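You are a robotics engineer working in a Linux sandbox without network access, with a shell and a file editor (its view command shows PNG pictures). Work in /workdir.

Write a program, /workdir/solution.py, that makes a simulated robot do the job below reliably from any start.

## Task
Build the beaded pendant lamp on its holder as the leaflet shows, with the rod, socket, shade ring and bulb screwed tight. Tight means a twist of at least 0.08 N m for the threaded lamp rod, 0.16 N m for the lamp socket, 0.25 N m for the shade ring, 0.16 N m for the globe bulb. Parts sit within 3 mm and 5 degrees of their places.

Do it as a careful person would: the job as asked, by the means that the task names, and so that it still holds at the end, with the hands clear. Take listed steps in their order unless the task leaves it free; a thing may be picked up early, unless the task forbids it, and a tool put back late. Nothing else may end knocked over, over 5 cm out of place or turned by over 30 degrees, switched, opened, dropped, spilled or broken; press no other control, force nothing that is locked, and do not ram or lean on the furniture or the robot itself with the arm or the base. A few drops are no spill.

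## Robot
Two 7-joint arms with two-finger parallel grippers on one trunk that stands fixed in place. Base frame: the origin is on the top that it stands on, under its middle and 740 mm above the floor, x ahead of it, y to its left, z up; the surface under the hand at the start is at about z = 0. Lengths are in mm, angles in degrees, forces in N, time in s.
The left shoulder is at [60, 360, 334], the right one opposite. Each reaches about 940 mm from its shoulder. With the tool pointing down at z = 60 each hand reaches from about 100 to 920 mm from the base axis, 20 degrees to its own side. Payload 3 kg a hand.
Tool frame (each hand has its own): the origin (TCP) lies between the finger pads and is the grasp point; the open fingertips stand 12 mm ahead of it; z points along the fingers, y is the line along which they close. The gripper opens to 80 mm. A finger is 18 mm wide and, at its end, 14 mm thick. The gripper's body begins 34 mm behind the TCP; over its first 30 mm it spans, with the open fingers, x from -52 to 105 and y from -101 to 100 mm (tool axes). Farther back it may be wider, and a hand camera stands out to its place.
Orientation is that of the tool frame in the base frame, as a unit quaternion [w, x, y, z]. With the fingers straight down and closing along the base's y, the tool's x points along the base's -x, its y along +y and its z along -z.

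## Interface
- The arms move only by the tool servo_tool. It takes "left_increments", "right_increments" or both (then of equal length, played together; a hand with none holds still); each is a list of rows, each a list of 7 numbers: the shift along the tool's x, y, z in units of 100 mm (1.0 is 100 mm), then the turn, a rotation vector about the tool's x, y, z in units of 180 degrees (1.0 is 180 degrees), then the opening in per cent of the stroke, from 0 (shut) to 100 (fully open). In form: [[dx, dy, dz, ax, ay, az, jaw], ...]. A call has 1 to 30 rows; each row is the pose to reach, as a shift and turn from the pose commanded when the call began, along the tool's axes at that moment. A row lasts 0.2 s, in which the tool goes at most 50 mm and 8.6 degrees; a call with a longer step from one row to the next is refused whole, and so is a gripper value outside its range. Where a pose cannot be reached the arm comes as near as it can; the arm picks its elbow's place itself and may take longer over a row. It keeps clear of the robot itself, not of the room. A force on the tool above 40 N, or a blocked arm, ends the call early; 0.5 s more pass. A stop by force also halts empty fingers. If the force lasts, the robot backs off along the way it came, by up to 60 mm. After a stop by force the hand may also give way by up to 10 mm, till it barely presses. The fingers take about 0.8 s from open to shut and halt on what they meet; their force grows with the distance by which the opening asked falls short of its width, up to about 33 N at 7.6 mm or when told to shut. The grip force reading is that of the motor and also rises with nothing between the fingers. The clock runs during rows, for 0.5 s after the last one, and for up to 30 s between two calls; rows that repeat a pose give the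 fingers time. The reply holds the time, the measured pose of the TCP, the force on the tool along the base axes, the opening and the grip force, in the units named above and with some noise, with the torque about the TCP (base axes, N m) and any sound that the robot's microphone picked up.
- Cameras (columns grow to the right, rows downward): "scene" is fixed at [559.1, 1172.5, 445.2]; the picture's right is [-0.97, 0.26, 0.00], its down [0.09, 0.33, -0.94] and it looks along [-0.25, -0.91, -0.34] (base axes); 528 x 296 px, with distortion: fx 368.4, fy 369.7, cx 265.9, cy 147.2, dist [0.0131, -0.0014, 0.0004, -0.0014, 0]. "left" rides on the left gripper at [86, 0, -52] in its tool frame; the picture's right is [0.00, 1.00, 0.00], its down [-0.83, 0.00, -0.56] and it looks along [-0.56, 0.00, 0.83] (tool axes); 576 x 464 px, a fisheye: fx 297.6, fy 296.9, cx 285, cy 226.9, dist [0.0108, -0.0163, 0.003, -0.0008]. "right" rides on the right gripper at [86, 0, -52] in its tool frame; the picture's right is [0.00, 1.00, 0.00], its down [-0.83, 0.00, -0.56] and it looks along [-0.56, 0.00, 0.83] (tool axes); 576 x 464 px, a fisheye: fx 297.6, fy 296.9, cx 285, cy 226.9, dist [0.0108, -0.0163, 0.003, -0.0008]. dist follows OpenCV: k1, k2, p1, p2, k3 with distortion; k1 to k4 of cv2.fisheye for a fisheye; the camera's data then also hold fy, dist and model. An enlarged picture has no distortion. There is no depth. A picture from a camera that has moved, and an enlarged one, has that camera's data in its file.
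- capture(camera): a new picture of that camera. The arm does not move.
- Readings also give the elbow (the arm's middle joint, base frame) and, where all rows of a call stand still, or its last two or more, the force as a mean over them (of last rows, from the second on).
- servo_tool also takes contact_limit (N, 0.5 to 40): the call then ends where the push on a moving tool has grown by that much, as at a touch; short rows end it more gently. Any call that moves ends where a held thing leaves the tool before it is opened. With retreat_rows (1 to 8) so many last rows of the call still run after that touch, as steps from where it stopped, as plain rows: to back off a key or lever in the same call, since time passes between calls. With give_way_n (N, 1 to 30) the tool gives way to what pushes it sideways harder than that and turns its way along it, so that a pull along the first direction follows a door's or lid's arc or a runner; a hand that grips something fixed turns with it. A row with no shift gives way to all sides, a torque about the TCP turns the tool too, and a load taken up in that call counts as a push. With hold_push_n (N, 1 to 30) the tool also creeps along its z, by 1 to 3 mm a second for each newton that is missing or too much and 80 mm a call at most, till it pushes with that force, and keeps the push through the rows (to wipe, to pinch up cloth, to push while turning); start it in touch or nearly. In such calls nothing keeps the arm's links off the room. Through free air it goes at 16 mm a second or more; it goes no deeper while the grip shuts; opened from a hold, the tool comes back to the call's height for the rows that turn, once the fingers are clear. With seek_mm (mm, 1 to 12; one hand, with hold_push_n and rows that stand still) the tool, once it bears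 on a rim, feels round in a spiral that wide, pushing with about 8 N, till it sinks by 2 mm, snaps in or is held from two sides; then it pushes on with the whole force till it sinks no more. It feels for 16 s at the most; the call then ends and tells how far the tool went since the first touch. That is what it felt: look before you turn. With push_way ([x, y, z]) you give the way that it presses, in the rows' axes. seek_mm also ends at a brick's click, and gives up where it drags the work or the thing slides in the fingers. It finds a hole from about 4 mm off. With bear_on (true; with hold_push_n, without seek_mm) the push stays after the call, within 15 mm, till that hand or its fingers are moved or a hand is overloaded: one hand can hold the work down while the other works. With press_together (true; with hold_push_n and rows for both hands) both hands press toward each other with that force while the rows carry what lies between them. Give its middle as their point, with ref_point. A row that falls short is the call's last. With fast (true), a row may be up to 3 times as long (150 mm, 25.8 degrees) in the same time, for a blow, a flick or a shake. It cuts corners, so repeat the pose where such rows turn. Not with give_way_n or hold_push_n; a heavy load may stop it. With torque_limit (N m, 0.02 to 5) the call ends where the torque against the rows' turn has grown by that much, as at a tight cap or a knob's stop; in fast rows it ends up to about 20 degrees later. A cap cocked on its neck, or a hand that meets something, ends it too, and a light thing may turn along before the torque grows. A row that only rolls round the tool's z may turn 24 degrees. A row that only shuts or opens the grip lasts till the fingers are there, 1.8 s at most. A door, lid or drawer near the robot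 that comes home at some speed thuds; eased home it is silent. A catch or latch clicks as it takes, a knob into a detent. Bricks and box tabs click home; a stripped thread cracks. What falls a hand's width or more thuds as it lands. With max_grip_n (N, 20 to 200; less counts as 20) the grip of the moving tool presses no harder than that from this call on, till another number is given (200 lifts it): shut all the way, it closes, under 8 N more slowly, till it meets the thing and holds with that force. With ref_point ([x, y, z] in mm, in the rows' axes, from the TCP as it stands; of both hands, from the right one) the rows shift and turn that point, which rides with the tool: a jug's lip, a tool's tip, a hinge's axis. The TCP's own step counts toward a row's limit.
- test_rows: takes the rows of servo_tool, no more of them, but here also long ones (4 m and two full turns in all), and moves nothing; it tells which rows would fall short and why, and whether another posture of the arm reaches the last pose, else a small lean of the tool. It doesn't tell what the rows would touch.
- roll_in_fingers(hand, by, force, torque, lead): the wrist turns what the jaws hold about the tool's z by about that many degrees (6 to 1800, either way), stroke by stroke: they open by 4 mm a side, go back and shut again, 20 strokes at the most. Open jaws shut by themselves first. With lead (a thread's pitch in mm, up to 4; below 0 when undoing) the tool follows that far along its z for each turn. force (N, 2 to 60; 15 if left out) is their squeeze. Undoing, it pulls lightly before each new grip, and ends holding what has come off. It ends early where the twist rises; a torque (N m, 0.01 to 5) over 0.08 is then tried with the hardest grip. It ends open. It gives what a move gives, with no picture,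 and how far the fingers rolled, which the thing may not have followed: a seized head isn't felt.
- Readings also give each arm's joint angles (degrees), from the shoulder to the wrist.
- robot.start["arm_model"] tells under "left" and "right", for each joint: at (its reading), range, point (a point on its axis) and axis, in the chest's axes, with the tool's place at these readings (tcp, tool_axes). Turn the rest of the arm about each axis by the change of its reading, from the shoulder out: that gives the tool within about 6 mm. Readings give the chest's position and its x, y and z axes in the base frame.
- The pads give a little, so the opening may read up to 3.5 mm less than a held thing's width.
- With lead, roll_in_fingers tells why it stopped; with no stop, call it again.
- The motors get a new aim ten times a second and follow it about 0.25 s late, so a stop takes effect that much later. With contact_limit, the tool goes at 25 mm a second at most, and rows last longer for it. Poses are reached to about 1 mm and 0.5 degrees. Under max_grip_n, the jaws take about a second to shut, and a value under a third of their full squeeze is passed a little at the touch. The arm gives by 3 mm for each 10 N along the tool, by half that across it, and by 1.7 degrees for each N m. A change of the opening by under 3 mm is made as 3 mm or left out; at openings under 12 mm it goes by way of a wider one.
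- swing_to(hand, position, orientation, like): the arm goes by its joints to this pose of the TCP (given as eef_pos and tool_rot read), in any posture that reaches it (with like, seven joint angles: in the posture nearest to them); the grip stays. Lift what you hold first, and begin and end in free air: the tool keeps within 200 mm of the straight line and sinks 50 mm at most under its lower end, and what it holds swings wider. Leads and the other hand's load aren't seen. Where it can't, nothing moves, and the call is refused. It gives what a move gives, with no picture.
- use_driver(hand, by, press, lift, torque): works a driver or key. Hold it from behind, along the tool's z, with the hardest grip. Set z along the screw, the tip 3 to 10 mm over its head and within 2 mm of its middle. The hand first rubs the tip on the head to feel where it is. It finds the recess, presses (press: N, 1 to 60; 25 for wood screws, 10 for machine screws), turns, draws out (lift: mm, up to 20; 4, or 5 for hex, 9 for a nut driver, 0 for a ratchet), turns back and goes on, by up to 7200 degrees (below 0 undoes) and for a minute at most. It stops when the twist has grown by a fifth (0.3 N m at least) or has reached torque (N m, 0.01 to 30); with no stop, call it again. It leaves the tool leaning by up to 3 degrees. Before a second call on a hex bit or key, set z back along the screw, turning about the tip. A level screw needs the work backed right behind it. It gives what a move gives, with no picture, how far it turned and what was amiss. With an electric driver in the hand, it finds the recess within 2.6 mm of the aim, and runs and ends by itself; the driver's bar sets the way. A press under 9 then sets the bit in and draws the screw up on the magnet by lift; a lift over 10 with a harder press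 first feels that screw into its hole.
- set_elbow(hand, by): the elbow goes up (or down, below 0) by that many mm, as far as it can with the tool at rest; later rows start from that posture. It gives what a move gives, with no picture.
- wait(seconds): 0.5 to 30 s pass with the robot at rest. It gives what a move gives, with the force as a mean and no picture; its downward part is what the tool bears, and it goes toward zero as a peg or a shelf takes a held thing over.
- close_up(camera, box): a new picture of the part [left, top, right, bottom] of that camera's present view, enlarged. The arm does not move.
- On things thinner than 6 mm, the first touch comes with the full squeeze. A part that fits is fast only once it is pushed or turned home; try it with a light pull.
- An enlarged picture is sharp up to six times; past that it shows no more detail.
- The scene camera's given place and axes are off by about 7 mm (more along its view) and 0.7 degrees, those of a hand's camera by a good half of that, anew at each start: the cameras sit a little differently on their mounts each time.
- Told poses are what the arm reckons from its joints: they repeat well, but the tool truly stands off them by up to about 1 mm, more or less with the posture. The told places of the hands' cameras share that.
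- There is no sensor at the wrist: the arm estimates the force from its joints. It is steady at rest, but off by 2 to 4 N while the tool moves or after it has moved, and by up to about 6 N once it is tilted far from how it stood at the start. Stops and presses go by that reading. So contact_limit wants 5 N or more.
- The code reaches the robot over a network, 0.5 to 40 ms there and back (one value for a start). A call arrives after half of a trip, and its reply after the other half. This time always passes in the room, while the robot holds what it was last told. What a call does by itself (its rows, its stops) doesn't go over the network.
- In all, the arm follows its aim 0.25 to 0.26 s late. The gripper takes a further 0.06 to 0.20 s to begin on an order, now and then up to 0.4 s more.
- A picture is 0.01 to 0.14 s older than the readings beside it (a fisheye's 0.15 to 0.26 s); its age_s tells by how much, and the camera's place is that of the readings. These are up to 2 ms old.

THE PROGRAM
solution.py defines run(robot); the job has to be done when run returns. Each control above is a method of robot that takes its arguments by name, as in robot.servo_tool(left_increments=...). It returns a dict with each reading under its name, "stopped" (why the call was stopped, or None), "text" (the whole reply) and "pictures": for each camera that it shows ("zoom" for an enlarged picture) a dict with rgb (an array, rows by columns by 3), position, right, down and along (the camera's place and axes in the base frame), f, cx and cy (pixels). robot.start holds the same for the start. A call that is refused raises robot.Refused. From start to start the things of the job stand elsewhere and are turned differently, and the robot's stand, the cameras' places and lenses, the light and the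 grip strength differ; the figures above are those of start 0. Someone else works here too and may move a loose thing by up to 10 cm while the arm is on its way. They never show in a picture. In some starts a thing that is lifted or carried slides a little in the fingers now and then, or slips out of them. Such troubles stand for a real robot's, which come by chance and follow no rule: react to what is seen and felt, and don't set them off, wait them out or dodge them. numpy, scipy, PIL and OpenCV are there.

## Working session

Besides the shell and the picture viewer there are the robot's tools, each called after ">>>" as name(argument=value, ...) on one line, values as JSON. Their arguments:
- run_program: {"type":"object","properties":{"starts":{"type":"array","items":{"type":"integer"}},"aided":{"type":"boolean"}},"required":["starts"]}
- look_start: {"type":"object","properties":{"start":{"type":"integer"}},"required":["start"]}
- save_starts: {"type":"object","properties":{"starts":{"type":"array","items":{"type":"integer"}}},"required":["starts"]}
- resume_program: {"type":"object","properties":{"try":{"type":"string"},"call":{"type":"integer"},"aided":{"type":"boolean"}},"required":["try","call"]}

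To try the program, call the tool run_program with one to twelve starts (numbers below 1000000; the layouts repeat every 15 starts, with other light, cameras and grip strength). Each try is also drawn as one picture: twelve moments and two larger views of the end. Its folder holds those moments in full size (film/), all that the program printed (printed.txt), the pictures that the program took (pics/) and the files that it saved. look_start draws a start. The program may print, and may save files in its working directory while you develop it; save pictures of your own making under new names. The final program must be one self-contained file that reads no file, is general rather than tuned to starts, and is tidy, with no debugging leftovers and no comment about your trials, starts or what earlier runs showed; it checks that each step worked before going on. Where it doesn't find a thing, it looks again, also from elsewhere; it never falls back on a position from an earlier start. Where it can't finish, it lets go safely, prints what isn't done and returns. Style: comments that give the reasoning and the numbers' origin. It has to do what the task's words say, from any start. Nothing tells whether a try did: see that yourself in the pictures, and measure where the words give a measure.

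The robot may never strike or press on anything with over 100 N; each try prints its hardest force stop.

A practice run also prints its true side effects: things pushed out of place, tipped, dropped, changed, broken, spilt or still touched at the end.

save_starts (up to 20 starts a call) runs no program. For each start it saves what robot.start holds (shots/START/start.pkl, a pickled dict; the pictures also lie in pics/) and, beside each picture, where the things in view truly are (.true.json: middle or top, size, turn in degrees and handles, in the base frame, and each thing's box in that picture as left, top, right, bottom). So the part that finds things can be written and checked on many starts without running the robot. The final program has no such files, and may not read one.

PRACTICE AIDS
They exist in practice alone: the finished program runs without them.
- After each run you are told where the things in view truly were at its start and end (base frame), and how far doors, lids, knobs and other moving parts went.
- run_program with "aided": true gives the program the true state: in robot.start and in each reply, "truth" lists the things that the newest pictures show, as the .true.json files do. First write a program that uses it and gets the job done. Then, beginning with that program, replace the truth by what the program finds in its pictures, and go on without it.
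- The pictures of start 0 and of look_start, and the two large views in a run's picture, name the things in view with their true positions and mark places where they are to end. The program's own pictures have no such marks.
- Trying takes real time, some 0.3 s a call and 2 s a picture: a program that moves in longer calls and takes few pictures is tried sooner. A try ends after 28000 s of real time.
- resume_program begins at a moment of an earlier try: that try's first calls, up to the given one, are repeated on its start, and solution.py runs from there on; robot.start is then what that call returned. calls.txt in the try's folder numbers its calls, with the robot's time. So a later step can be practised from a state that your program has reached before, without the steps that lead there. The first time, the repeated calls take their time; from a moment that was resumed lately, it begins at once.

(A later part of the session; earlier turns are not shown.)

View /workdir/tmp/scenes.png

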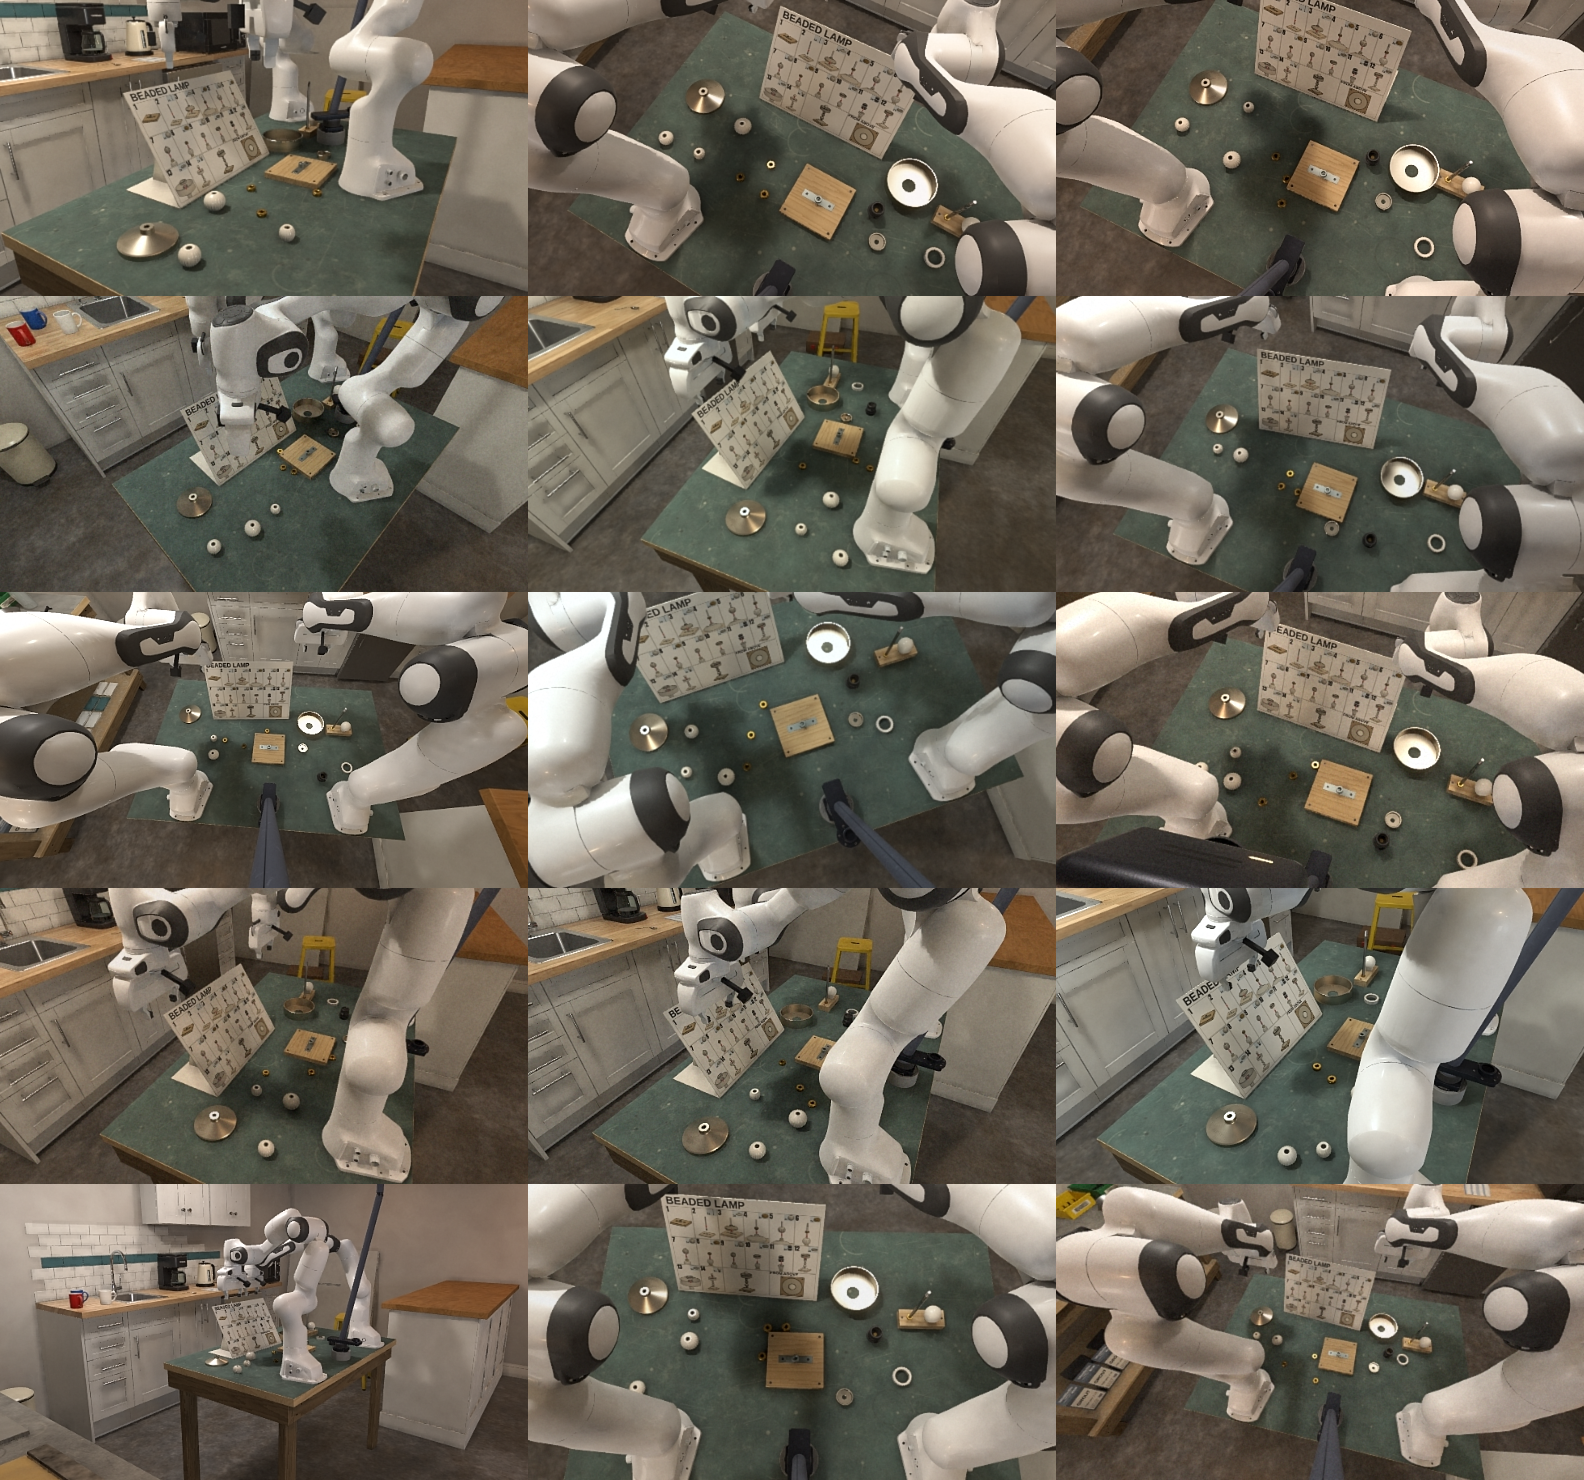

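```bash
cd /workdir; cat > solution.py <<'EOF'
import numpy as np, cv2
def run(robot):
    print([m for m in dir(robot) if not m.startswith('_')])
    r = robot.close_up(camera="scene", box=[130, 5, 305, 120])
    print(r['text']); print({k:(v if k!='rgb' else v.shape) for k,v in r['pictures']['zoom'].items()})
    for b in ([135,10,225,70],[215,10,305,70],[135,55,225,115],[215,55,305,115]):
        r = robot.close_up(camera="scene", box=b)
    r = robot.close_up(camera="scene", box=[225,135,315,215])
    r = robot.close_up(camera="scene", box=[295,80,425,160])
    r = robot.close_up(camera="scene", box=[295,135,395,225])
    r = robot.capture(camera="left")
    print(r)
EOF
```

```text
(no output)
```

>>> run_program(starts=[13], aided=true)

```text
start 13: the program ran to its end; ended at 0 s after 9 calls; force stops 0; side effects: none; picture: runs/003_start13/film.png
truly, at the start (base frame, mm): pendant canopy middle [461.0, 463.0, 20.0], turned -77.0 degrees; brass collar middle [369.0, 45.0, 6.0], turned -95.0 degrees; large ribbed bead middle [317.0, 320.0, 21.0], turned -80.0 degrees; brass collar middle [280.0, 111.0, 6.0], turned -58.0 degrees; medium ribbed bead middle [179.0, 451.0, 18.0], turned -86.0 degrees; brass collar middle [365.0, 99.0, 6.0], turned -90.0 degrees; small ribbed bead middle [400.0, 319.0, 14.0], turned -92.0 degrees; socket cup middle [168.0, -124.0, 7.0], turned -85.0 degrees; drum shade middle [485.0, -155.0, 20.0], turned -79.0 degrees; threaded lamp rod middle [400.0, -314.0, 111.0], turned -90.0 degrees; lamp socket middle [347.0, -213.0, 24.0], turned -62.0 degrees; shade ring middle [230.0, -287.0, 7.0], turned -78.0 degrees; globe bulb middle [400.0, -372.0, 44.0], turned -90.0 degrees; leaflet middle [564.0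, 159.0, 133.0], turned -93.0 degrees
truly, at the end (base frame, mm): pendant canopy middle [461.0, 463.0, 20.0], turned -77.0 degrees; brass collar middle [369.0, 45.0, 6.0], turned -95.0 degrees; large ribbed bead middle [317.0, 320.0, 21.0], turned -80.0 degrees; brass collar middle [280.0, 111.0, 6.0], turned -58.0 degrees; medium ribbed bead middle [179.0, 451.0, 18.0], turned -86.0 degrees; brass collar middle [365.0, 99.0, 6.0], turned -90.0 degrees; small ribbed bead middle [400.0, 319.0, 14.0], turned -92.0 degrees; socket cup middle [168.0, -124.0, 7.0], turned -85.0 degrees; drum shade middle [485.0, -155.0, 20.0], turned -79.0 degrees; threaded lamp rod middle [400.0, -314.0, 111.0], turned -90.0 degrees; lamp socket middle [347.0, -213.0, 24.0], turned -62.0 degrees; shade ring middle [230.0, -287.0, 7.0], turned -78.0 degrees; globe bulb middle [400.0, -372.0, 44.0], turned -90.0 degrees; leaflet middle [564.0, 159.0, 133.0], turned -93.0 degrees
[42.0, 42.0, 35.0], 'yaw': -86.0, 'tilt': 0, 'foot_top_z': [0.0, 35.0]}, {'name': 'brass collar', 'centre': [365.0, 99.0, 6.0], 'size': [24.0, 24.0, 12.0], 'yaw': -90.0, 'tilt': 0, 'foot_top_z': [0.0, 12.0]}, {'name': 'small ribbed bead', 'centre': [400.0, 319.0, 14.0], 'size': [34.0, 34.0, 28.0], 'yaw': -92.0, 'tilt': 0, 'foot_top_z': [0.0, 28.0]}, {'name': 'socket cup', 'centre': [168.0, -124.0, 7.0], 'size': [47.0, 47.0, 14.0], 'yaw': -85.0, 'tilt': 0, 'foot_top_z': [0.0, 14.0]}, {'name': 'drum shade', 'centre': [485.0, -155.0, 20.0], 'size': [140.0, 140.0, 40.0], 'yaw': -79.0, 'tilt': 0, 'foot_top_z': [0.0, 40.0]}, {'name': 'threaded lamp rod', 'centre': [400.0, -314.0, 111.0], 'size': [17.0, 15.0, 194.0], 'yaw': -90.0, 'tilt': 0, 'foot_top_z': [14.0, 208.0]}, {'name': 'lamp socket', 'centre': [347.0, -213.0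, 24.0], 'size': [46.0, 46.0, 48.0], 'yaw': -62.0, 'tilt': 0, 'foot_top_z': [0.0, 48.0]}, {'name': 'shade ring', 'centre': [230.0, -287.0, 7.0], 'size': [52.0, 52.0, 13.0], 'yaw': -78.0, 'tilt': 0, 'foot_top_z': [0.0, 13.0]}, {'name': 'globe bulb', 'centre': [400.0, -372.0, 44.0], 'size': [48.0, 48.0, 76.0], 'yaw': -90.0, 'tilt': 0, 'foot_top_z': [6.0, 82.0]}, {'name': 'leaflet', 'centre': [564.0, 159.0, 133.0], 'size': [420.0, 193.0, 265.0], 'yaw': -93.0, 'tilt': 0, 'foot_top_z': [0.0, 265.0]}], 'pictures': {'left': {'position': array([535.6, 280.7, 403.9]), 'right': array([-8.e-04,  1.e+00,  7.e-04]), 'down': array([8.270e-01, 3.000e-04, 5.621e-01]), 'along': array([ 0.5621,  0.0011, -0.827 ]), 'f': 297.6, 'cx': 285.0, 'cy': 226.9, 'fy': 296.9, 'dist': array([ 0.0108, -0.0163,  0.003 , -0.0008]), 'model': 'fisheye', 'age_s': 0.226, 'rgb': array([[[0, 0, 0],
        [0, 0, 0],
        [0, 0, 0],
        ...,
        [0, 0, 0],
        [0, 0, 0],
        [0, 0, 0]],

       [[0, 0, 0],
        [0, 0, 0],
        [0, 0, 0],
        ...,
        [1, 0, 0],
        [0, 0, 0],
        [0, 0, 0]],

       [[0, 0, 0],
        [0, 0, 0],
        [0, 0, 0],
        ...,
        [0, 0, 0],
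        [0, 0, 0],
        [0, 0, 0]],

       ...,

       [[0, 0, 0],
        [0, 0, 0],
        [0, 1, 1],
        ...,
        [1, 2, 0],
        [0, 0, 0],
        [0, 0, 0]],

       [[0, 0, 0],
        [0, 0, 0],
        [0, 0, 0],
        ...,
        [0, 0, 0],
        [0, 0, 0],
        [0, 0, 0]],

       [[1, 1, 1],
        [1, 0, 0],
        [0, 0, 0],
        ...,
        [0, 0, 0],
        [1, 0, 0],
        [1, 1, 1]]], shape=(464, 576, 3), dtype=uint8)}}}
```

```bash
cd /workdir; ls -R runs/003_start13; head -c 2500 runs/003_start13/printed.txt; cat runs/003_start13/calls.txt
```

```text
runs/003_start13:
calls.txt
film
film.png
pics
printed.txt
solution.py

runs/003_start13/film:
00_0s.png
01_0s.png
02_0s.png
03_0s.png
04_0s.png
05_0s.png
06_0s.png
07_0s.png
08_0s.png
09_0s.png
10_0s.png
11_0s.png

runs/003_start13/pics:
000_left.json
000_left.png
000_right.json
000_right.png
000_scene.json
000_scene.png
001_zoom.json
001_zoom.png
002_zoom.json
002_zoom.png
003_zoom.json
003_zoom.png
004_zoom.json
004_zoom.png
005_zoom.json
005_zoom.png
006_zoom.json
006_zoom.png
007_zoom.json
007_zoom.png
008_zoom.json
008_zoom.png
009_left.json
009_left.png
['Refused', 'start']
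2.59 times; it has an f, cx and cy of its own
{'position': array([  -1.9,   10.1, 1113.5]), 'right': array([ 0.0215, -0.9998,  0.    ]), 'down': array([-0.9516, -0.0204, -0.3067]), 'along': array([ 0.3067,  0.0066, -0.9518]), 'f': 1024.0, 'cx': 388.5, 'cy': 366.0, 'age_s': 0.121, 'rgb': (296, 528, 3)}
{'stopped': None, 'text': 'taken', 'taken': '', 'truth': [{'name': 'pendant canopy', 'centre': [461.0, 463.0, 20.0], 'size': [120.0, 120.0, 40.0], 'yaw': -77.0, 'tilt': 0, 'foot_top_z': [0.0, 40.0]}, {'name': 'brass collar', 'centre': [369.0, 45.0, 6.0], 'size': [24.0, 24.0, 12.0], 'yaw': -95.0, 'tilt': 0, 'foot_top_z': [0.0, 12.0]}, {'name': 'large ribbed bead', 'centre': [317.0, 320.0, 21.0], 'size': [51.0, 51.0, 42.0], 'yaw': -80.0, 'tilt': 0, 'foot_top_z': [0.0, 42.0]}, {'name': 'brass collar', 'centre': [280.0, 111.0, 6.0], 'size': [24.0, 24.0, 12.0], 'yaw': -58.0, 'tilt': 0, 'foot_top_z': [0.0, 12.0]}, {'name': 'medium ribbed bead', 'centre': [179.0, 451.0, 18.0], 'size': [42.0, 42.0, 35.0], 'yaw': -86.0, 'tilt': 0, 'foot_top_z': [0.0, 35.0]}, {'name': 'brass collar', 'centre': [365.0, 99.0, 6.0], 'size': [24.0, 24.0, 12.0], 'yaw': -90.0, 'tilt': 0, 'foot_top_z': [0.0, 12.0]}, {'name': 'small ribbed bead', 'centre': [400.0, 319.0, 14.0], 'size': [34.0, 34.0, 28.0], 'yaw': -92.0, 'tilt': 0, 'foot_top_z': [0.0, 28.0]}, {'name': 'socket cup', 'centre': [168.0, -124.0, 7.0], 'size': [47.0, 47.0, 14.0], 'yaw': -85.0, 'tilt': 0, 'foot_top_z': [0.0, 14.0]}, {'name': 'drum shade', 'centre': [485.0, -155.0, 20.0], 'size': [140.0, 140.0, 40.0], 'yaw': -79.0, 'tilt': 0, 'foot_top_z': [0.0, 40.0]}, {'name': 'threaded lamp rod', 'centre': [400.0, -314.0, 111.0], 'size': [17.0, 15.0, 194.0], 'yaw': -90.0, 'tilt': 0, 'foot_top_z': [14.0, 208.0]}, {'name': 'lamp socket', 'centre': [347.0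, -213.0, 24.0], 'size': [46.0, 46.0, 48.0], 'yaw': -62.0, 'tilt': 0, 'foot_top_z': [0.0, 48.0]}, {'name': 'shade ring', 'centre': [230.0, -287.0, 7.0], 'size': [52.0, 52.0, 13.0], 'yaw': -78.0, 'tilt': 0, 'foot_top_z': [0.0, 13.0]}, {'name': 'globe bulb', 'centre': [400.0, -372.0, 44.0], 'size': [48.0, 48.0, 76.0], 'yaw': -90.0, 'tilt': 0, 'foot_top_z': [6.0, 82.0]}, {'name': 'leaflet', 'centre': [564.0, 159.0, 133.0], 'size': [420.0, 193.0, 265.0], 'yaw': -93.0, 'tilt': 0, 'foot_top_z': [0.0, 265.0]}], 'pictures': {'left': {'position': array([535.6, 280.7, 403.9]), 'right': array([-8.e-04,  1.e+00,  7.e-04]), 'down': array([8.270e-01, 3.000e-04, 5.621e-01]), 'alon1 0.0 s close_up
2 0.1 s close_up
3 0.1 s close_up
4 0.1 s close_up
5 0.1 s close_up
6 0.1 s close_up
7 0.1 s close_up
8 0.2 s close_up
9 0.2 s capture
```

View /workdir/runs/003_start13/film.png

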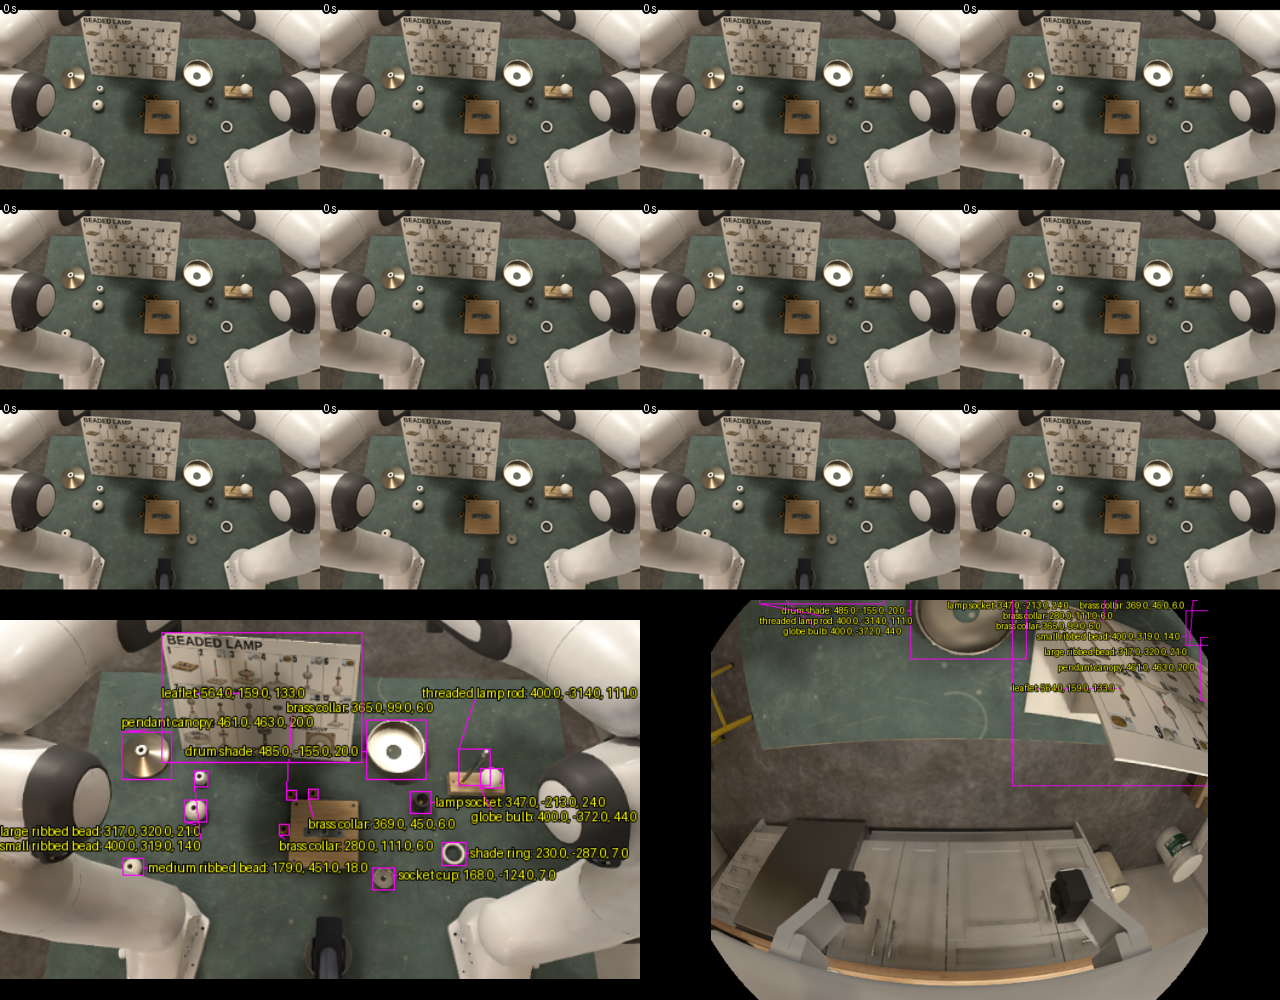

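```bash
cd /workdir; python3 -c "
import cv2, numpy as np
d='runs/003_start13/pics/'
ims=[cv2.imread(d+f'00{i}_zoom.png') for i in range(1,9)]
print([i.shape for i in ims])
ims=[cv2.resize(i,None,fx=1.5,fy=1.5,interpolation=cv2.INTER_CUBIC) for i in ims]
cv2.imwrite('tmp/a.png',np.vstack([np.hstack(ims[1:3]),np.hstack(ims[3:5])]))
cv2.imwrite('tmp/b.png',np.vstack([np.hstack([ims[0],ims[5]]),np.hstack(ims[6:8])]))
"
```

```text
[(296, 528, 3), (296, 528, 3), (296, 528, 3), (296, 528, 3), (296, 528, 3), (296, 528, 3), (296, 528, 3), (296, 528, 3)]
```

View /workdir/tmp/a.png

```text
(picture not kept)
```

View /workdir/tmp/b.png

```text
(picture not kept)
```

```bash
cd /workdir; mkdir -p dev; cat > dev/base.py <<'EOF'
import numpy as np, cv2, time, pickle
from scipy.spatial.transform import Rotation as Rot
np.set_printoptions(precision=2, suppress=True, linewidth=200)
def quat2R(q): return Rot.from_quat([q[1],q[2],q[3],q[0]]).as_matrix()
def R2quat(R):
    q=Rot.from_matrix(R).as_quat(); return [float(q[3]),float(q[0]),float(q[1]),float(q[2])]
DOWN=np.diag([-1.,1,-1])
def Rz(a): return Rot.from_euler('z',a,degrees=True).as_matrix()
def Ry(a): return Rot.from_euler('y',a,degrees=True).as_matrix()
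def Rx(a): return Rot.from_euler('x',a,degrees=True).as_matrix()
def down(yaw,tilt=0): return Rz(yaw)@DOWN@Ry(tilt)
class Bot:
    def __init__(s,robot):
        s.r=robot; s.st=dict(robot.start); s.jaw={h:min(100,s.st[h+'_gripper_width']/0.8) for h in('left','right')}
    def up(s,r):
        s.st.update({k:v for k,v in r.items() if k!='pictures'}); s.last=r; return r
    def p(s,h): return np.array(s.st[h+'_eef_pos'],float)
    def R(s,h): return quat2R(s.st[h+'_tool_rot'])
    def F(s,h): return np.array(s.st[h+'_wrist_force'],float)
    def w(s,h): return s.st[h+'_gripper_width']
    def show(s,h,tag=''):
        R=s.R(h)
        print(tag,'t',s.st['clock'],'p',s.p(h),'z',R[:,2]*57.3,'yaw',round(np.degrees(np.arctan2(-R[0,1],R[1,1])),1),'F',s.F(h),'T',s.st[h+'_torque'],'w',s.w(h),'g',s.st[h+'_finger_force'],'q',s.st[h+'_joint angles'],'stop',s.st['stopped'])
    def go(s,h,p=None,R=None,jaw=None,step=40,astep=8,hold=0,**kw):
        p0,R0=s.p(h),s.R(h)
        p=p0 if p is None else np.array(p,float); R=R0 if R is None else R
        if jaw is not None: s.jaw[h]=float(np.clip(jaw/0.8,0,100))
        d=R0.T@(p-p0); rv=Rot.from_matrix(R0.T@R).as_rotvec(degrees=True)
        n=int(max(1,np.ceil(np.linalg.norm(d)/step),np.ceil(np.linalg.norm(rv)/astep)))
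        if n+hold>30:
            f=25/n
            r=s.go(h,p0+(p-p0)*f,R0@Rot.from_rotvec(rv*f,degrees=True).as_matrix(),None,step*1.01,astep*1.01,0,**kw)
            if r['stopped']: return r
            return s.go(h,p,R,None,step,astep,hold,**kw)
        rows=[[*map(float,d*min(1,i/n)/100),*map(float,rv*min(1,i/n)/180),s.jaw[h]] for i in range(1,n+1+hold)]
        return s.up(s.r.servo_tool(**{h+'_increments':rows},**kw))
    def call(s,name,**kw): return s.up(getattr(s.r,name)(**kw))
def project(c,P):
    P=np.atleast_2d(P)-c['position']
    x,y,z=P@c['right'],P@c['down'],P@c['along']
    if c.get('model')=='fisheye':
        r=np.hypot(x,y)+1e-12; t=np.arctan2(r,z); k=c['dist']
        td=t*(1+k[0]*t**2+k[1]*t**4+k[2]*t**6+k[3]*t**8)
        u,v=td*x/r,td*y/r
    else: u,v=x/z,y/z
    return np.c_[c['cx']+c['f']*u,c['cy']+c.get('fy',c['f'])*v]
def zoom(b,cam,c,P,half):
    u,v=project(c,P)[0]
    H,W=c['rgb'].shape[:2]
    hw=half*W/H
    box=[int(max(0,u-hw)),int(max(0,v-half)),int(min(W,u+hw)),int(min(H,v+half))]
    return b.r.close_up(camera=cam,box=box)['pictures']['zoom']
EOF
cat > dev/e1.py <<'EOF'
def run(robot):
    b=Bot(robot)
    t=time.time()
    r=b.go('right',[300,-250,330],down(0)); b.show('right'); print(time.time()-t, list(r.keys()), list(r.get('pictures',{}).keys())); print(r['text'])
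    r=b.go('right',[260,-20,300],down(-90)); b.show('right'); print(time.time()-t)
    sc=robot.capture(camera='scene')['pictures']['scene']; print(time.time()-t)
    zoom(b,'scene',sc,b.p('right')+[0,0,50],70); print(time.time()-t)
    c=robot.capture(camera='right')['pictures']['right']
    r=b.go('right',[260,-20,200],down(-90,70)); b.show('right')
    sc=robot.capture(camera='scene')['pictures']['scene']
    zoom(b,'scene',sc,b.p('right')+[0,0,0],60)
    r=b.go('right',[260,-20,200],down(0,60)); b.show('right')
    sc=robot.capture(camera='scene')['pictures']['scene']
    zoom(b,'scene',sc,b.p('right')+[-30,0,30],60)
    r=b.go('right',[260,0,100],down(0,0)); b.show('right')
    c=robot.capture(camera='right')['pictures']['right']
    z=zoom(b,'right',c,[270,0,30],50)
    print({k:v for k,v in z.items() if k!='rgb'}, z['rgb'].shape)
EOF
cat dev/base.py dev/e1.py > solution.py
```

```text
(no output)
```

>>> run_program(starts=[13])

```text
start 13: the program ran to its end; ended at 13 s after 14 calls; force stops 0; side effects: none; picture: runs/004_start13/film.png
truly, at the start (base frame, mm): pendant canopy middle [461.0, 463.0, 20.0], turned -77.0 degrees; brass collar middle [369.0, 45.0, 6.0], turned -95.0 degrees; large ribbed bead middle [317.0, 320.0, 21.0], turned -80.0 degrees; brass collar middle [280.0, 111.0, 6.0], turned -58.0 degrees; medium ribbed bead middle [179.0, 451.0, 18.0], turned -86.0 degrees; brass collar middle [365.0, 99.0, 6.0], turned -90.0 degrees; small ribbed bead middle [400.0, 319.0, 14.0], turned -92.0 degrees; socket cup middle [168.0, -124.0, 7.0], turned -85.0 degrees; drum shade middle [485.0, -155.0, 20.0], turned -79.0 degrees; threaded lamp rod middle [400.0, -314.0, 111.0], turned -90.0 degrees; lamp socket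 middle [347.0, -213.0, 24.0], turned -62.0 degrees; shade ring middle [230.0, -287.0, 7.0], turned -78.0 degrees; globe bulb middle [400.0, -372.0, 44.0], turned -90.0 degrees; leaflet middle [564.0, 159.0, 133.0], turned -93.0 degrees
truly, at the end (base frame, mm): pendant canopy middle [461.0, 463.0, 20.0], turned -77.0 degrees; brass collar middle [369.0, 45.0, 6.0], turned -95.0 degrees; large ribbed bead middle [317.0, 320.0, 21.0], turned -80.0 degrees; brass collar middle [280.0, 111.0, 6.0], turned -58.0 degrees; medium ribbed bead middle [179.0, 451.0, 18.0], turned -86.0 degrees; brass collar middle [365.0, 99.0, 6.0], turned -90.0 degrees; small ribbed bead middle [400.0, 319.0, 14.0], turned -92.0 degrees; socket cup middle [168.0, -124.0, 7.0], turned -85.0 degrees; drum shade middle [485.0, -155.0, 20.0], turned -79.0 degrees; threaded lamp rod middle [400.0, -314.0, 111.0], turned -90.0 degrees; lamp socket middle [347.0, -213.0, 24.0], turned -62.0 degrees; shade ring middle [230.0, -287.0, 7.0], turned -78.0 degrees; globe bulb middle [400.0, -372.0, 44.0], turned -90.0 degrees; leaflet middle [564.0, 159.0, 133.0], turned -93.0 degrees
 t 2.5 p [ 300.2 -250.4  329. ] z [  0.11   0.   -57.3 ] yaw -0.0 F [-0.5 -0.7 -0.8] T [0.29, 0.24, -0.1] w 80.1 g 0.1 q [17.7, -56.0, 6.2, 164.3, 5.4, 71.5, 19.4] stop None
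1.2785935401916504 ['stopped', 'text', 'clock', 'left_eef_pos', 'left_tool_rot', 'left_wrist_force', 'left_torque', 'left_gripper_width', 'left_finger_force', 'left_joint angles', 'left_elbow', 'right_eef_pos', 'right_tool_rot', 'right_wrist_force', 'right_torque', 'right_gripper_width', 'right_finger_force', 'right_joint angles', 'right_elbow', "right joints allow a turn about the tool's z of", 'chest position', 'chest axes', 'pictures'] []
clock: 2.5
left_eef_pos: [622.2, 281.0, 351.7]
left_tool_rot: [0.0, 0.0, 1.0, 0.0]
left_wrist_force: [-0.6, 0.2, 0.4]
left_torque: [-0.08, 0.13, -0.14]
left_gripper_width: 80.1
left_finger_force: 0.1
left_joint angles: [4.3, 2.6, 3.7, 112.3, -0.2, 65.0, 8.1]
left_elbow: [155.9, 346.9, 645.9]
right_eef_pos: [300.2, -250.4, 329.0]
right_tool_rot: [0.001, 0.0, 1.0, 0.0]
right_wrist_force: [-0.5, -0.7, -0.8]
right_torque: [0.29, 0.24, -0.1]
right_gripper_width: 80.1
right_finger_force: 0.1
right_joint angles: [17.7, -56.0, 6.2, 164.3, 5.4, 71.5, 19.4]
right_elbow: [-149.1, -417.1, 579.0]
right joints allow a turn about the tool's z of: [140.0, -290.0]
chest position: [-0.3, -0.0, 334.0]
chest axes: [[1.0, -0.0001, 0.0], [0.0001, 1.0, 0.0], [0.0, 0.0, 1.0]]
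 t 5.4 p [260. -20. 301.] z [ -0.16   0.   -57.3 ] yaw -90.2 F [-0.9  0.2 -1. ] T [0.11, 0.08, 0.04] w 80.1 g 0.0 q [-0.8, -44.1, 55.3, 146.3, 38.3, 67.9, 118.9] stop None
2.681147813796997
3.1884050369262695
3.4679019451141357
 t 7.8 p [260.  -19.7 199.8] z [ -0.17  53.83 -19.63] yaw -89.7 F [-1.5 -0.3  3.2] T [-0.13, 0.05, 0.02] w 80.1 g 0.2 q [6.9, -18.6, 41.4, 170.2, 127.7, 62.7, 27.8] stop None
 t 10.7 p [260.6 -20.5 199.9] z [-49.67  -0.04 -28.56] yaw -0.0 F [ 0.2 -0.1  1.9] T [0.18, -0.17, -0.16] w 80.1 g 0.0 q [5.0, 16.4, 37.7, 129.3, 28.8, 85.9, 30.8] stop None
 t 12.9 p [259.1   0.8 100.6] z [  0.    0.  -57.3] yaw -0.3 F [-0.2 -0.5 -1.9] T [0.12, 0.14, -0.04] w 80.1 g 0.0 q [23.7, 7.4, 34.9, 153.7, -12.0, 20.6, 69.9] stop None
{'position': array([173. ,   0.4, 153.7]), 'right': array([0., 1., 0.]), 'down': array([ 0.83, -0.  ,  0.56]), 'along': array([ 0.56, -0.  , -0.83]), 'f': 1337.4, 'cx': 292.6, 'cy': 193.1, 'age_s': 0.212} (576, 576, 3)
```

```bash
cd /workdir; cat > dev/mos.py <<'EOF'
import sys, cv2, numpy as np
# usage: mos.py out cols width files...
out,cols,w=sys.argv[1],int(sys.argv[2]),int(sys.argv[3])
ims=[]
for f in sys.argv[4:]:
    i=cv2.imread(f)
    i=cv2.resize(i,(w,int(i.shape[0]*w/i.shape[1])),interpolation=cv2.INTER_AREA if w<i.shape[1] else cv2.INTER_CUBIC)
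    cv2.putText(i,f.split('/')[-1][:-4],(3,14),0,0.45,(0,255,255),1)
    ims.append(i)
rows=[]
for k in range(0,len(ims),cols):
    r=ims[k:k+cols]; h=max(i.shape[0] for i in r)
    r=[np.pad(i,((0,h-i.shape[0]),(0,0),(0,0))) for i in r]
    r=np.hstack(r); rows.append(np.pad(r,((0,0),(0,cols*w-r.shape[1]),(0,0))))
cv2.imwrite(out,np.vstack(rows))
EOF
ls runs/004_start13/pics/*.png; d=runs/004_start13/pics; python3 dev/mos.py tmp/a.png 3 528 $d/002_zoom.png $d/005_zoom.png $d/007_zoom.png $d/003_right.png $d/008_right.png $d/009_zoom.png
```

```text
runs/004_start13/pics/000_left.png
runs/004_start13/pics/000_right.png
runs/004_start13/pics/000_scene.png
runs/004_start13/pics/004_scene.png
runs/004_start13/pics/005_zoom.png
runs/004_start13/pics/006_right.png
runs/004_start13/pics/008_scene.png
runs/004_start13/pics/009_zoom.png
runs/004_start13/pics/011_scene.png
runs/004_start13/pics/012_zoom.png
runs/004_start13/pics/014_right.png
runs/004_start13/pics/015_zoom.png[ WARN:0@0.009] global loadsave.cpp:275 findDecoder imread_('runs/004_start13/pics/002_zoom.png'): can't open/read file: check file path/integrity
Traceback (most recent call last):
  File "/workdir/dev/mos.py", line 7, in <module>
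    i=cv2.resize(i,(w,int(i.shape[0]*w/i.shape[1])),interpolation=cv2.INTER_AREA if w<i.shape[1] else cv2.INTER_CUBIC)
                          ^^^^^^^
AttributeError: 'NoneType' object has no attribute 'shape'
```

View /workdir/tmp/a.png

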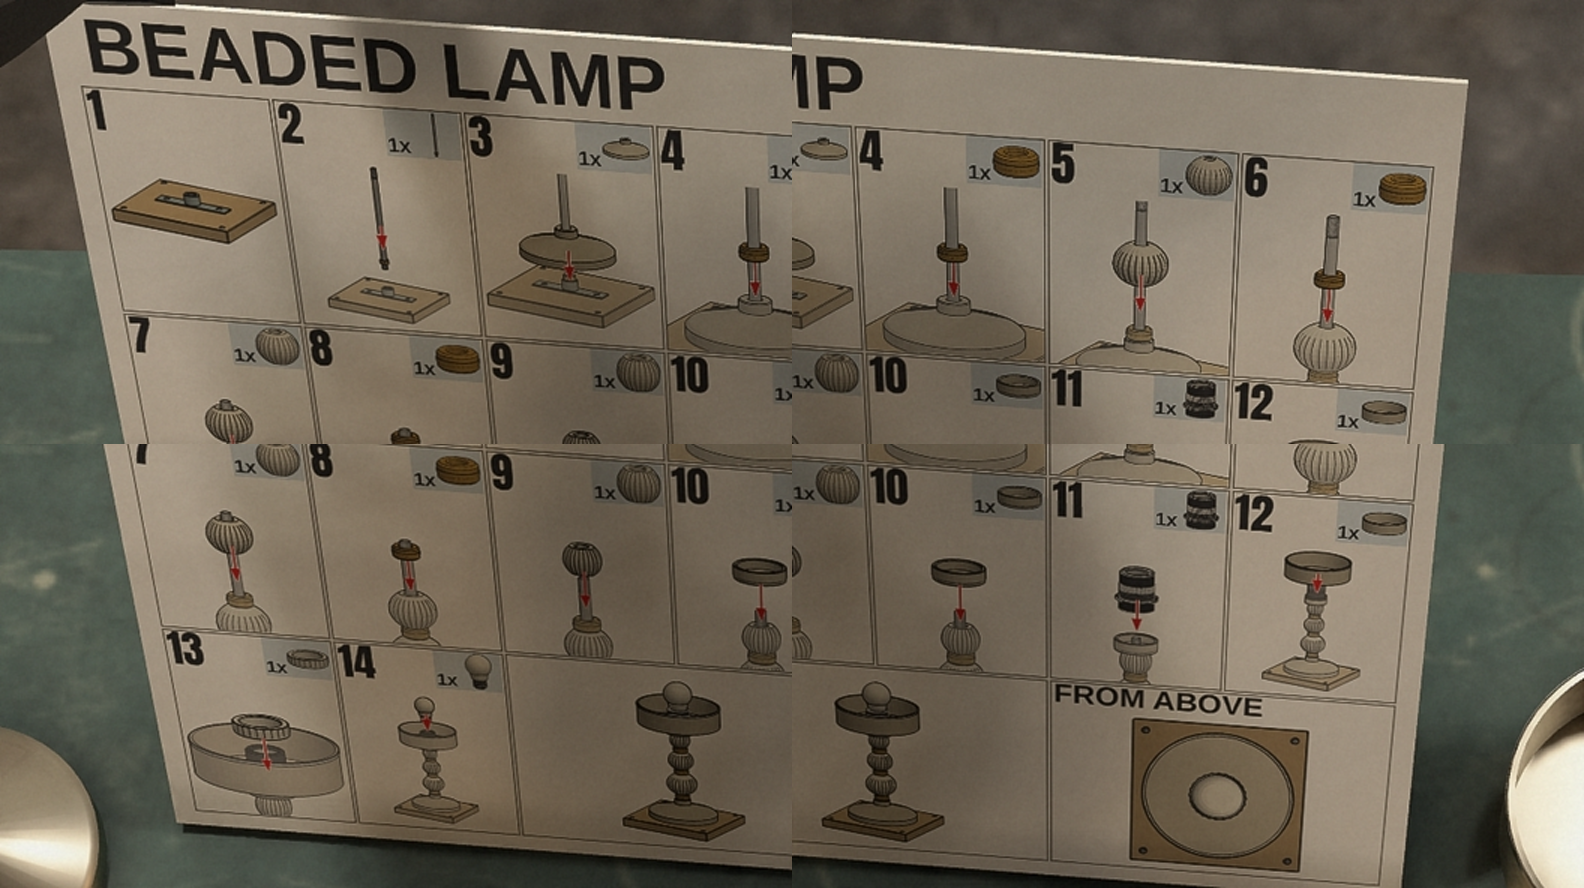

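```bash
cd /workdir; d=runs/004_start13/pics; python3 dev/mos.py tmp/c.png 3 528 $d/005_zoom.png $d/009_zoom.png $d/012_zoom.png $d/006_right.png $d/014_right.png $d/015_zoom.png
```

```text
(no output)
```

View /workdir/tmp/c.png

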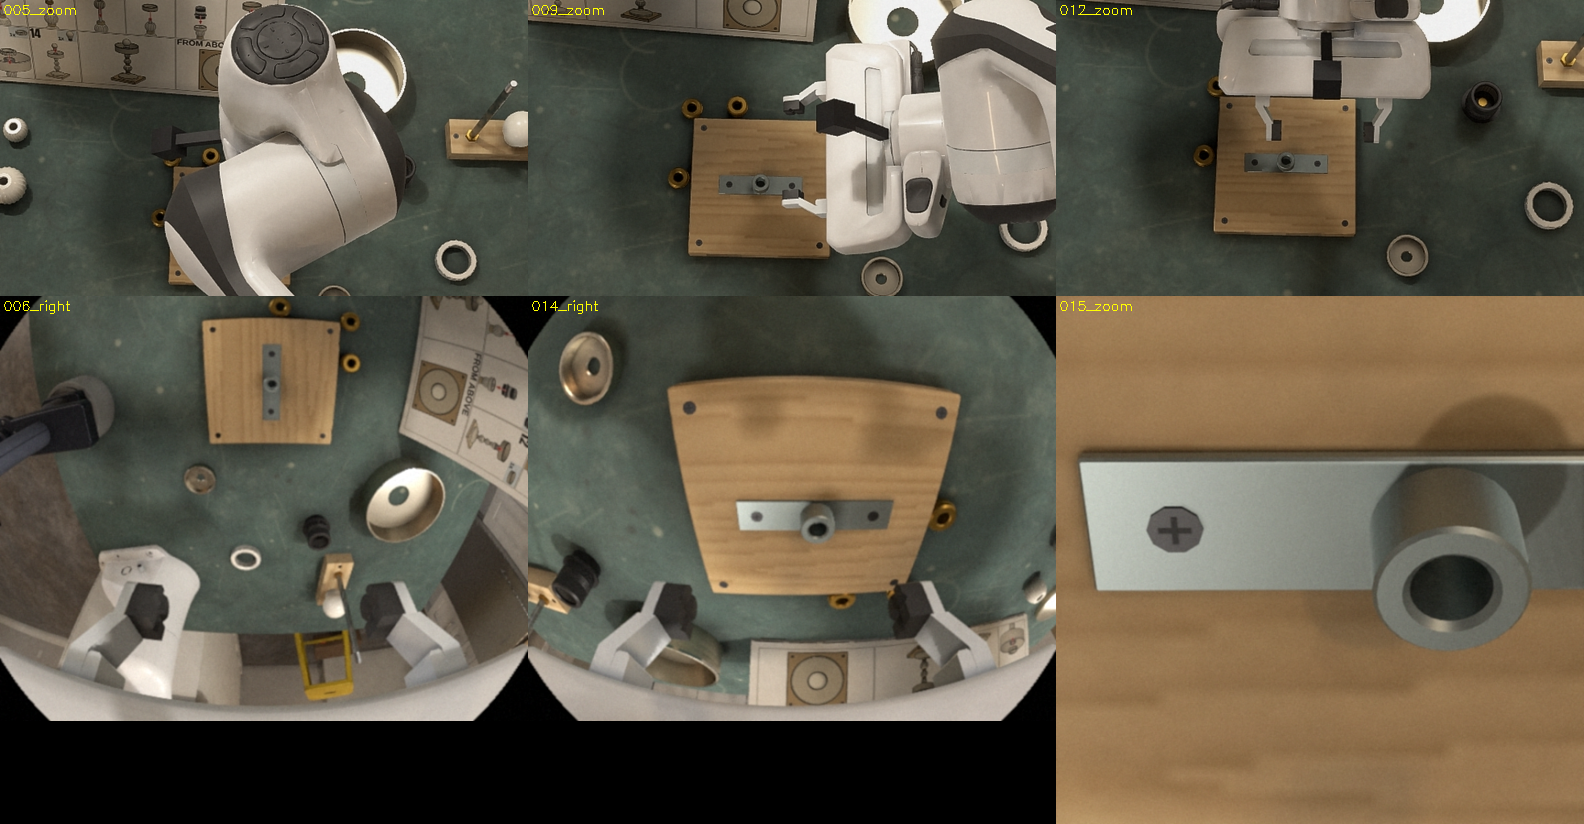

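```bash
cd /workdir; cat > dev/e2.py <<'EOF'
def run(robot):
    b=Bot(robot); data=[]
    T={}
    for t in robot.start['truth']: T.setdefault(t['name'],[]).append(np.array(t['centre']))
    def shot(h,tag,P,size):
        b.go(h,hold=1)
        c=robot.capture(camera=h)['pictures'][h]
        half=max(39,297*size/np.linalg.norm(np.array(P)-c['position']))
        z=zoom(b,h,c,P,half)
        data.append(dict(tag=tag,h=h,full=c,zoom=z,P=np.array(P,float),p=b.p(h),R=b.R(h),q=b.st[h+'_joint angles']))
    def view(h,tag,P,yaw,height,back,size,tilt=0):
        R=down(yaw,tilt); P=np.array(P,float)
        p=np.array([P[0],P[1],height])+Rz(yaw)@[back,0,0]
        q=b.p(h); 
        if np.linalg.norm((p-q)[:2])>80:
            b.go(h,[q[0],q[1],max(q[2],260)]); b.go(h,[p[0],p[1],max(260,p[2])],R)
        b.go(h,p,R); b.show(h,tag); shot(h,tag,P,size)
    B=[271,16,34]
    b.go('right',[400,-200,330],down(0))
    for yaw,hh,back,tilt in [(0,120,0,0),(-45,150,30,0),(45,100,-10,0),(100,130,20,0),(150,100,0,0),(90,180,60,-20),(60,110,-30,20)]:
        view('right','bush',B,yaw,hh,back,55,tilt)
    view('right','cup',T['socket cup'][0],90,110,40,32)
    view('right','cup',T['socket cup'][0],90,35,-70,32)
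    view('right','socket',T['lamp socket'][0],0,140,40,35)
    view('right','socket',T['lamp socket'][0],0,35,-100,35)
    view('right','ring',T['shade ring'][0],90,100,30,35)
    view('right','shade',T['drum shade'][0],0,130,0,85)
    view('right','rodtop',[400,-314,205],0,240,-20,20)
    view('right','rodfoot',[400,-314,40],0,70,-130,30)
    shot('right','bulb',[400,-372,50],45)
    b.go('right',[270,-314,330])
    b.go('left',[400,350,350],down(0))
    for yaw,hh,back,tilt in [(0,120,0,0),(30,150,30,0),(-45,100,-10,0),(-100,130,20,0),(-150,100,0,0),(-90,180,60,-20),(-60,110,-30,20)]:
        view('left','bush',B,yaw,hh,back,55,tilt)
    view('left','collar',[280,111,6],-90,80,30,18)
    view('left','collar',[280,111,6],-90,25,-60,18)
    view('left','large',T['large ribbed bead'][0],0,120,40,32)
    view('left','large',T['large ribbed bead'][0],90,35,-100,32)
    view('left','small',T['small ribbed bead'][0],0,120,40,25)
    view('left','canopy',T['pendant canopy'][0],0,130,30,70)
    view('left','canopy',T['pendant canopy'][0],0,35,-130,70)
    shot('left','canopy',T['pendant canopy'][0]+[0,0,12],25)
    pickle.dump(data,open('d_geom.pkl','wb'))
EOF
cat dev/base.py dev/e2.py > solution.py
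```

```text
(no output)
```

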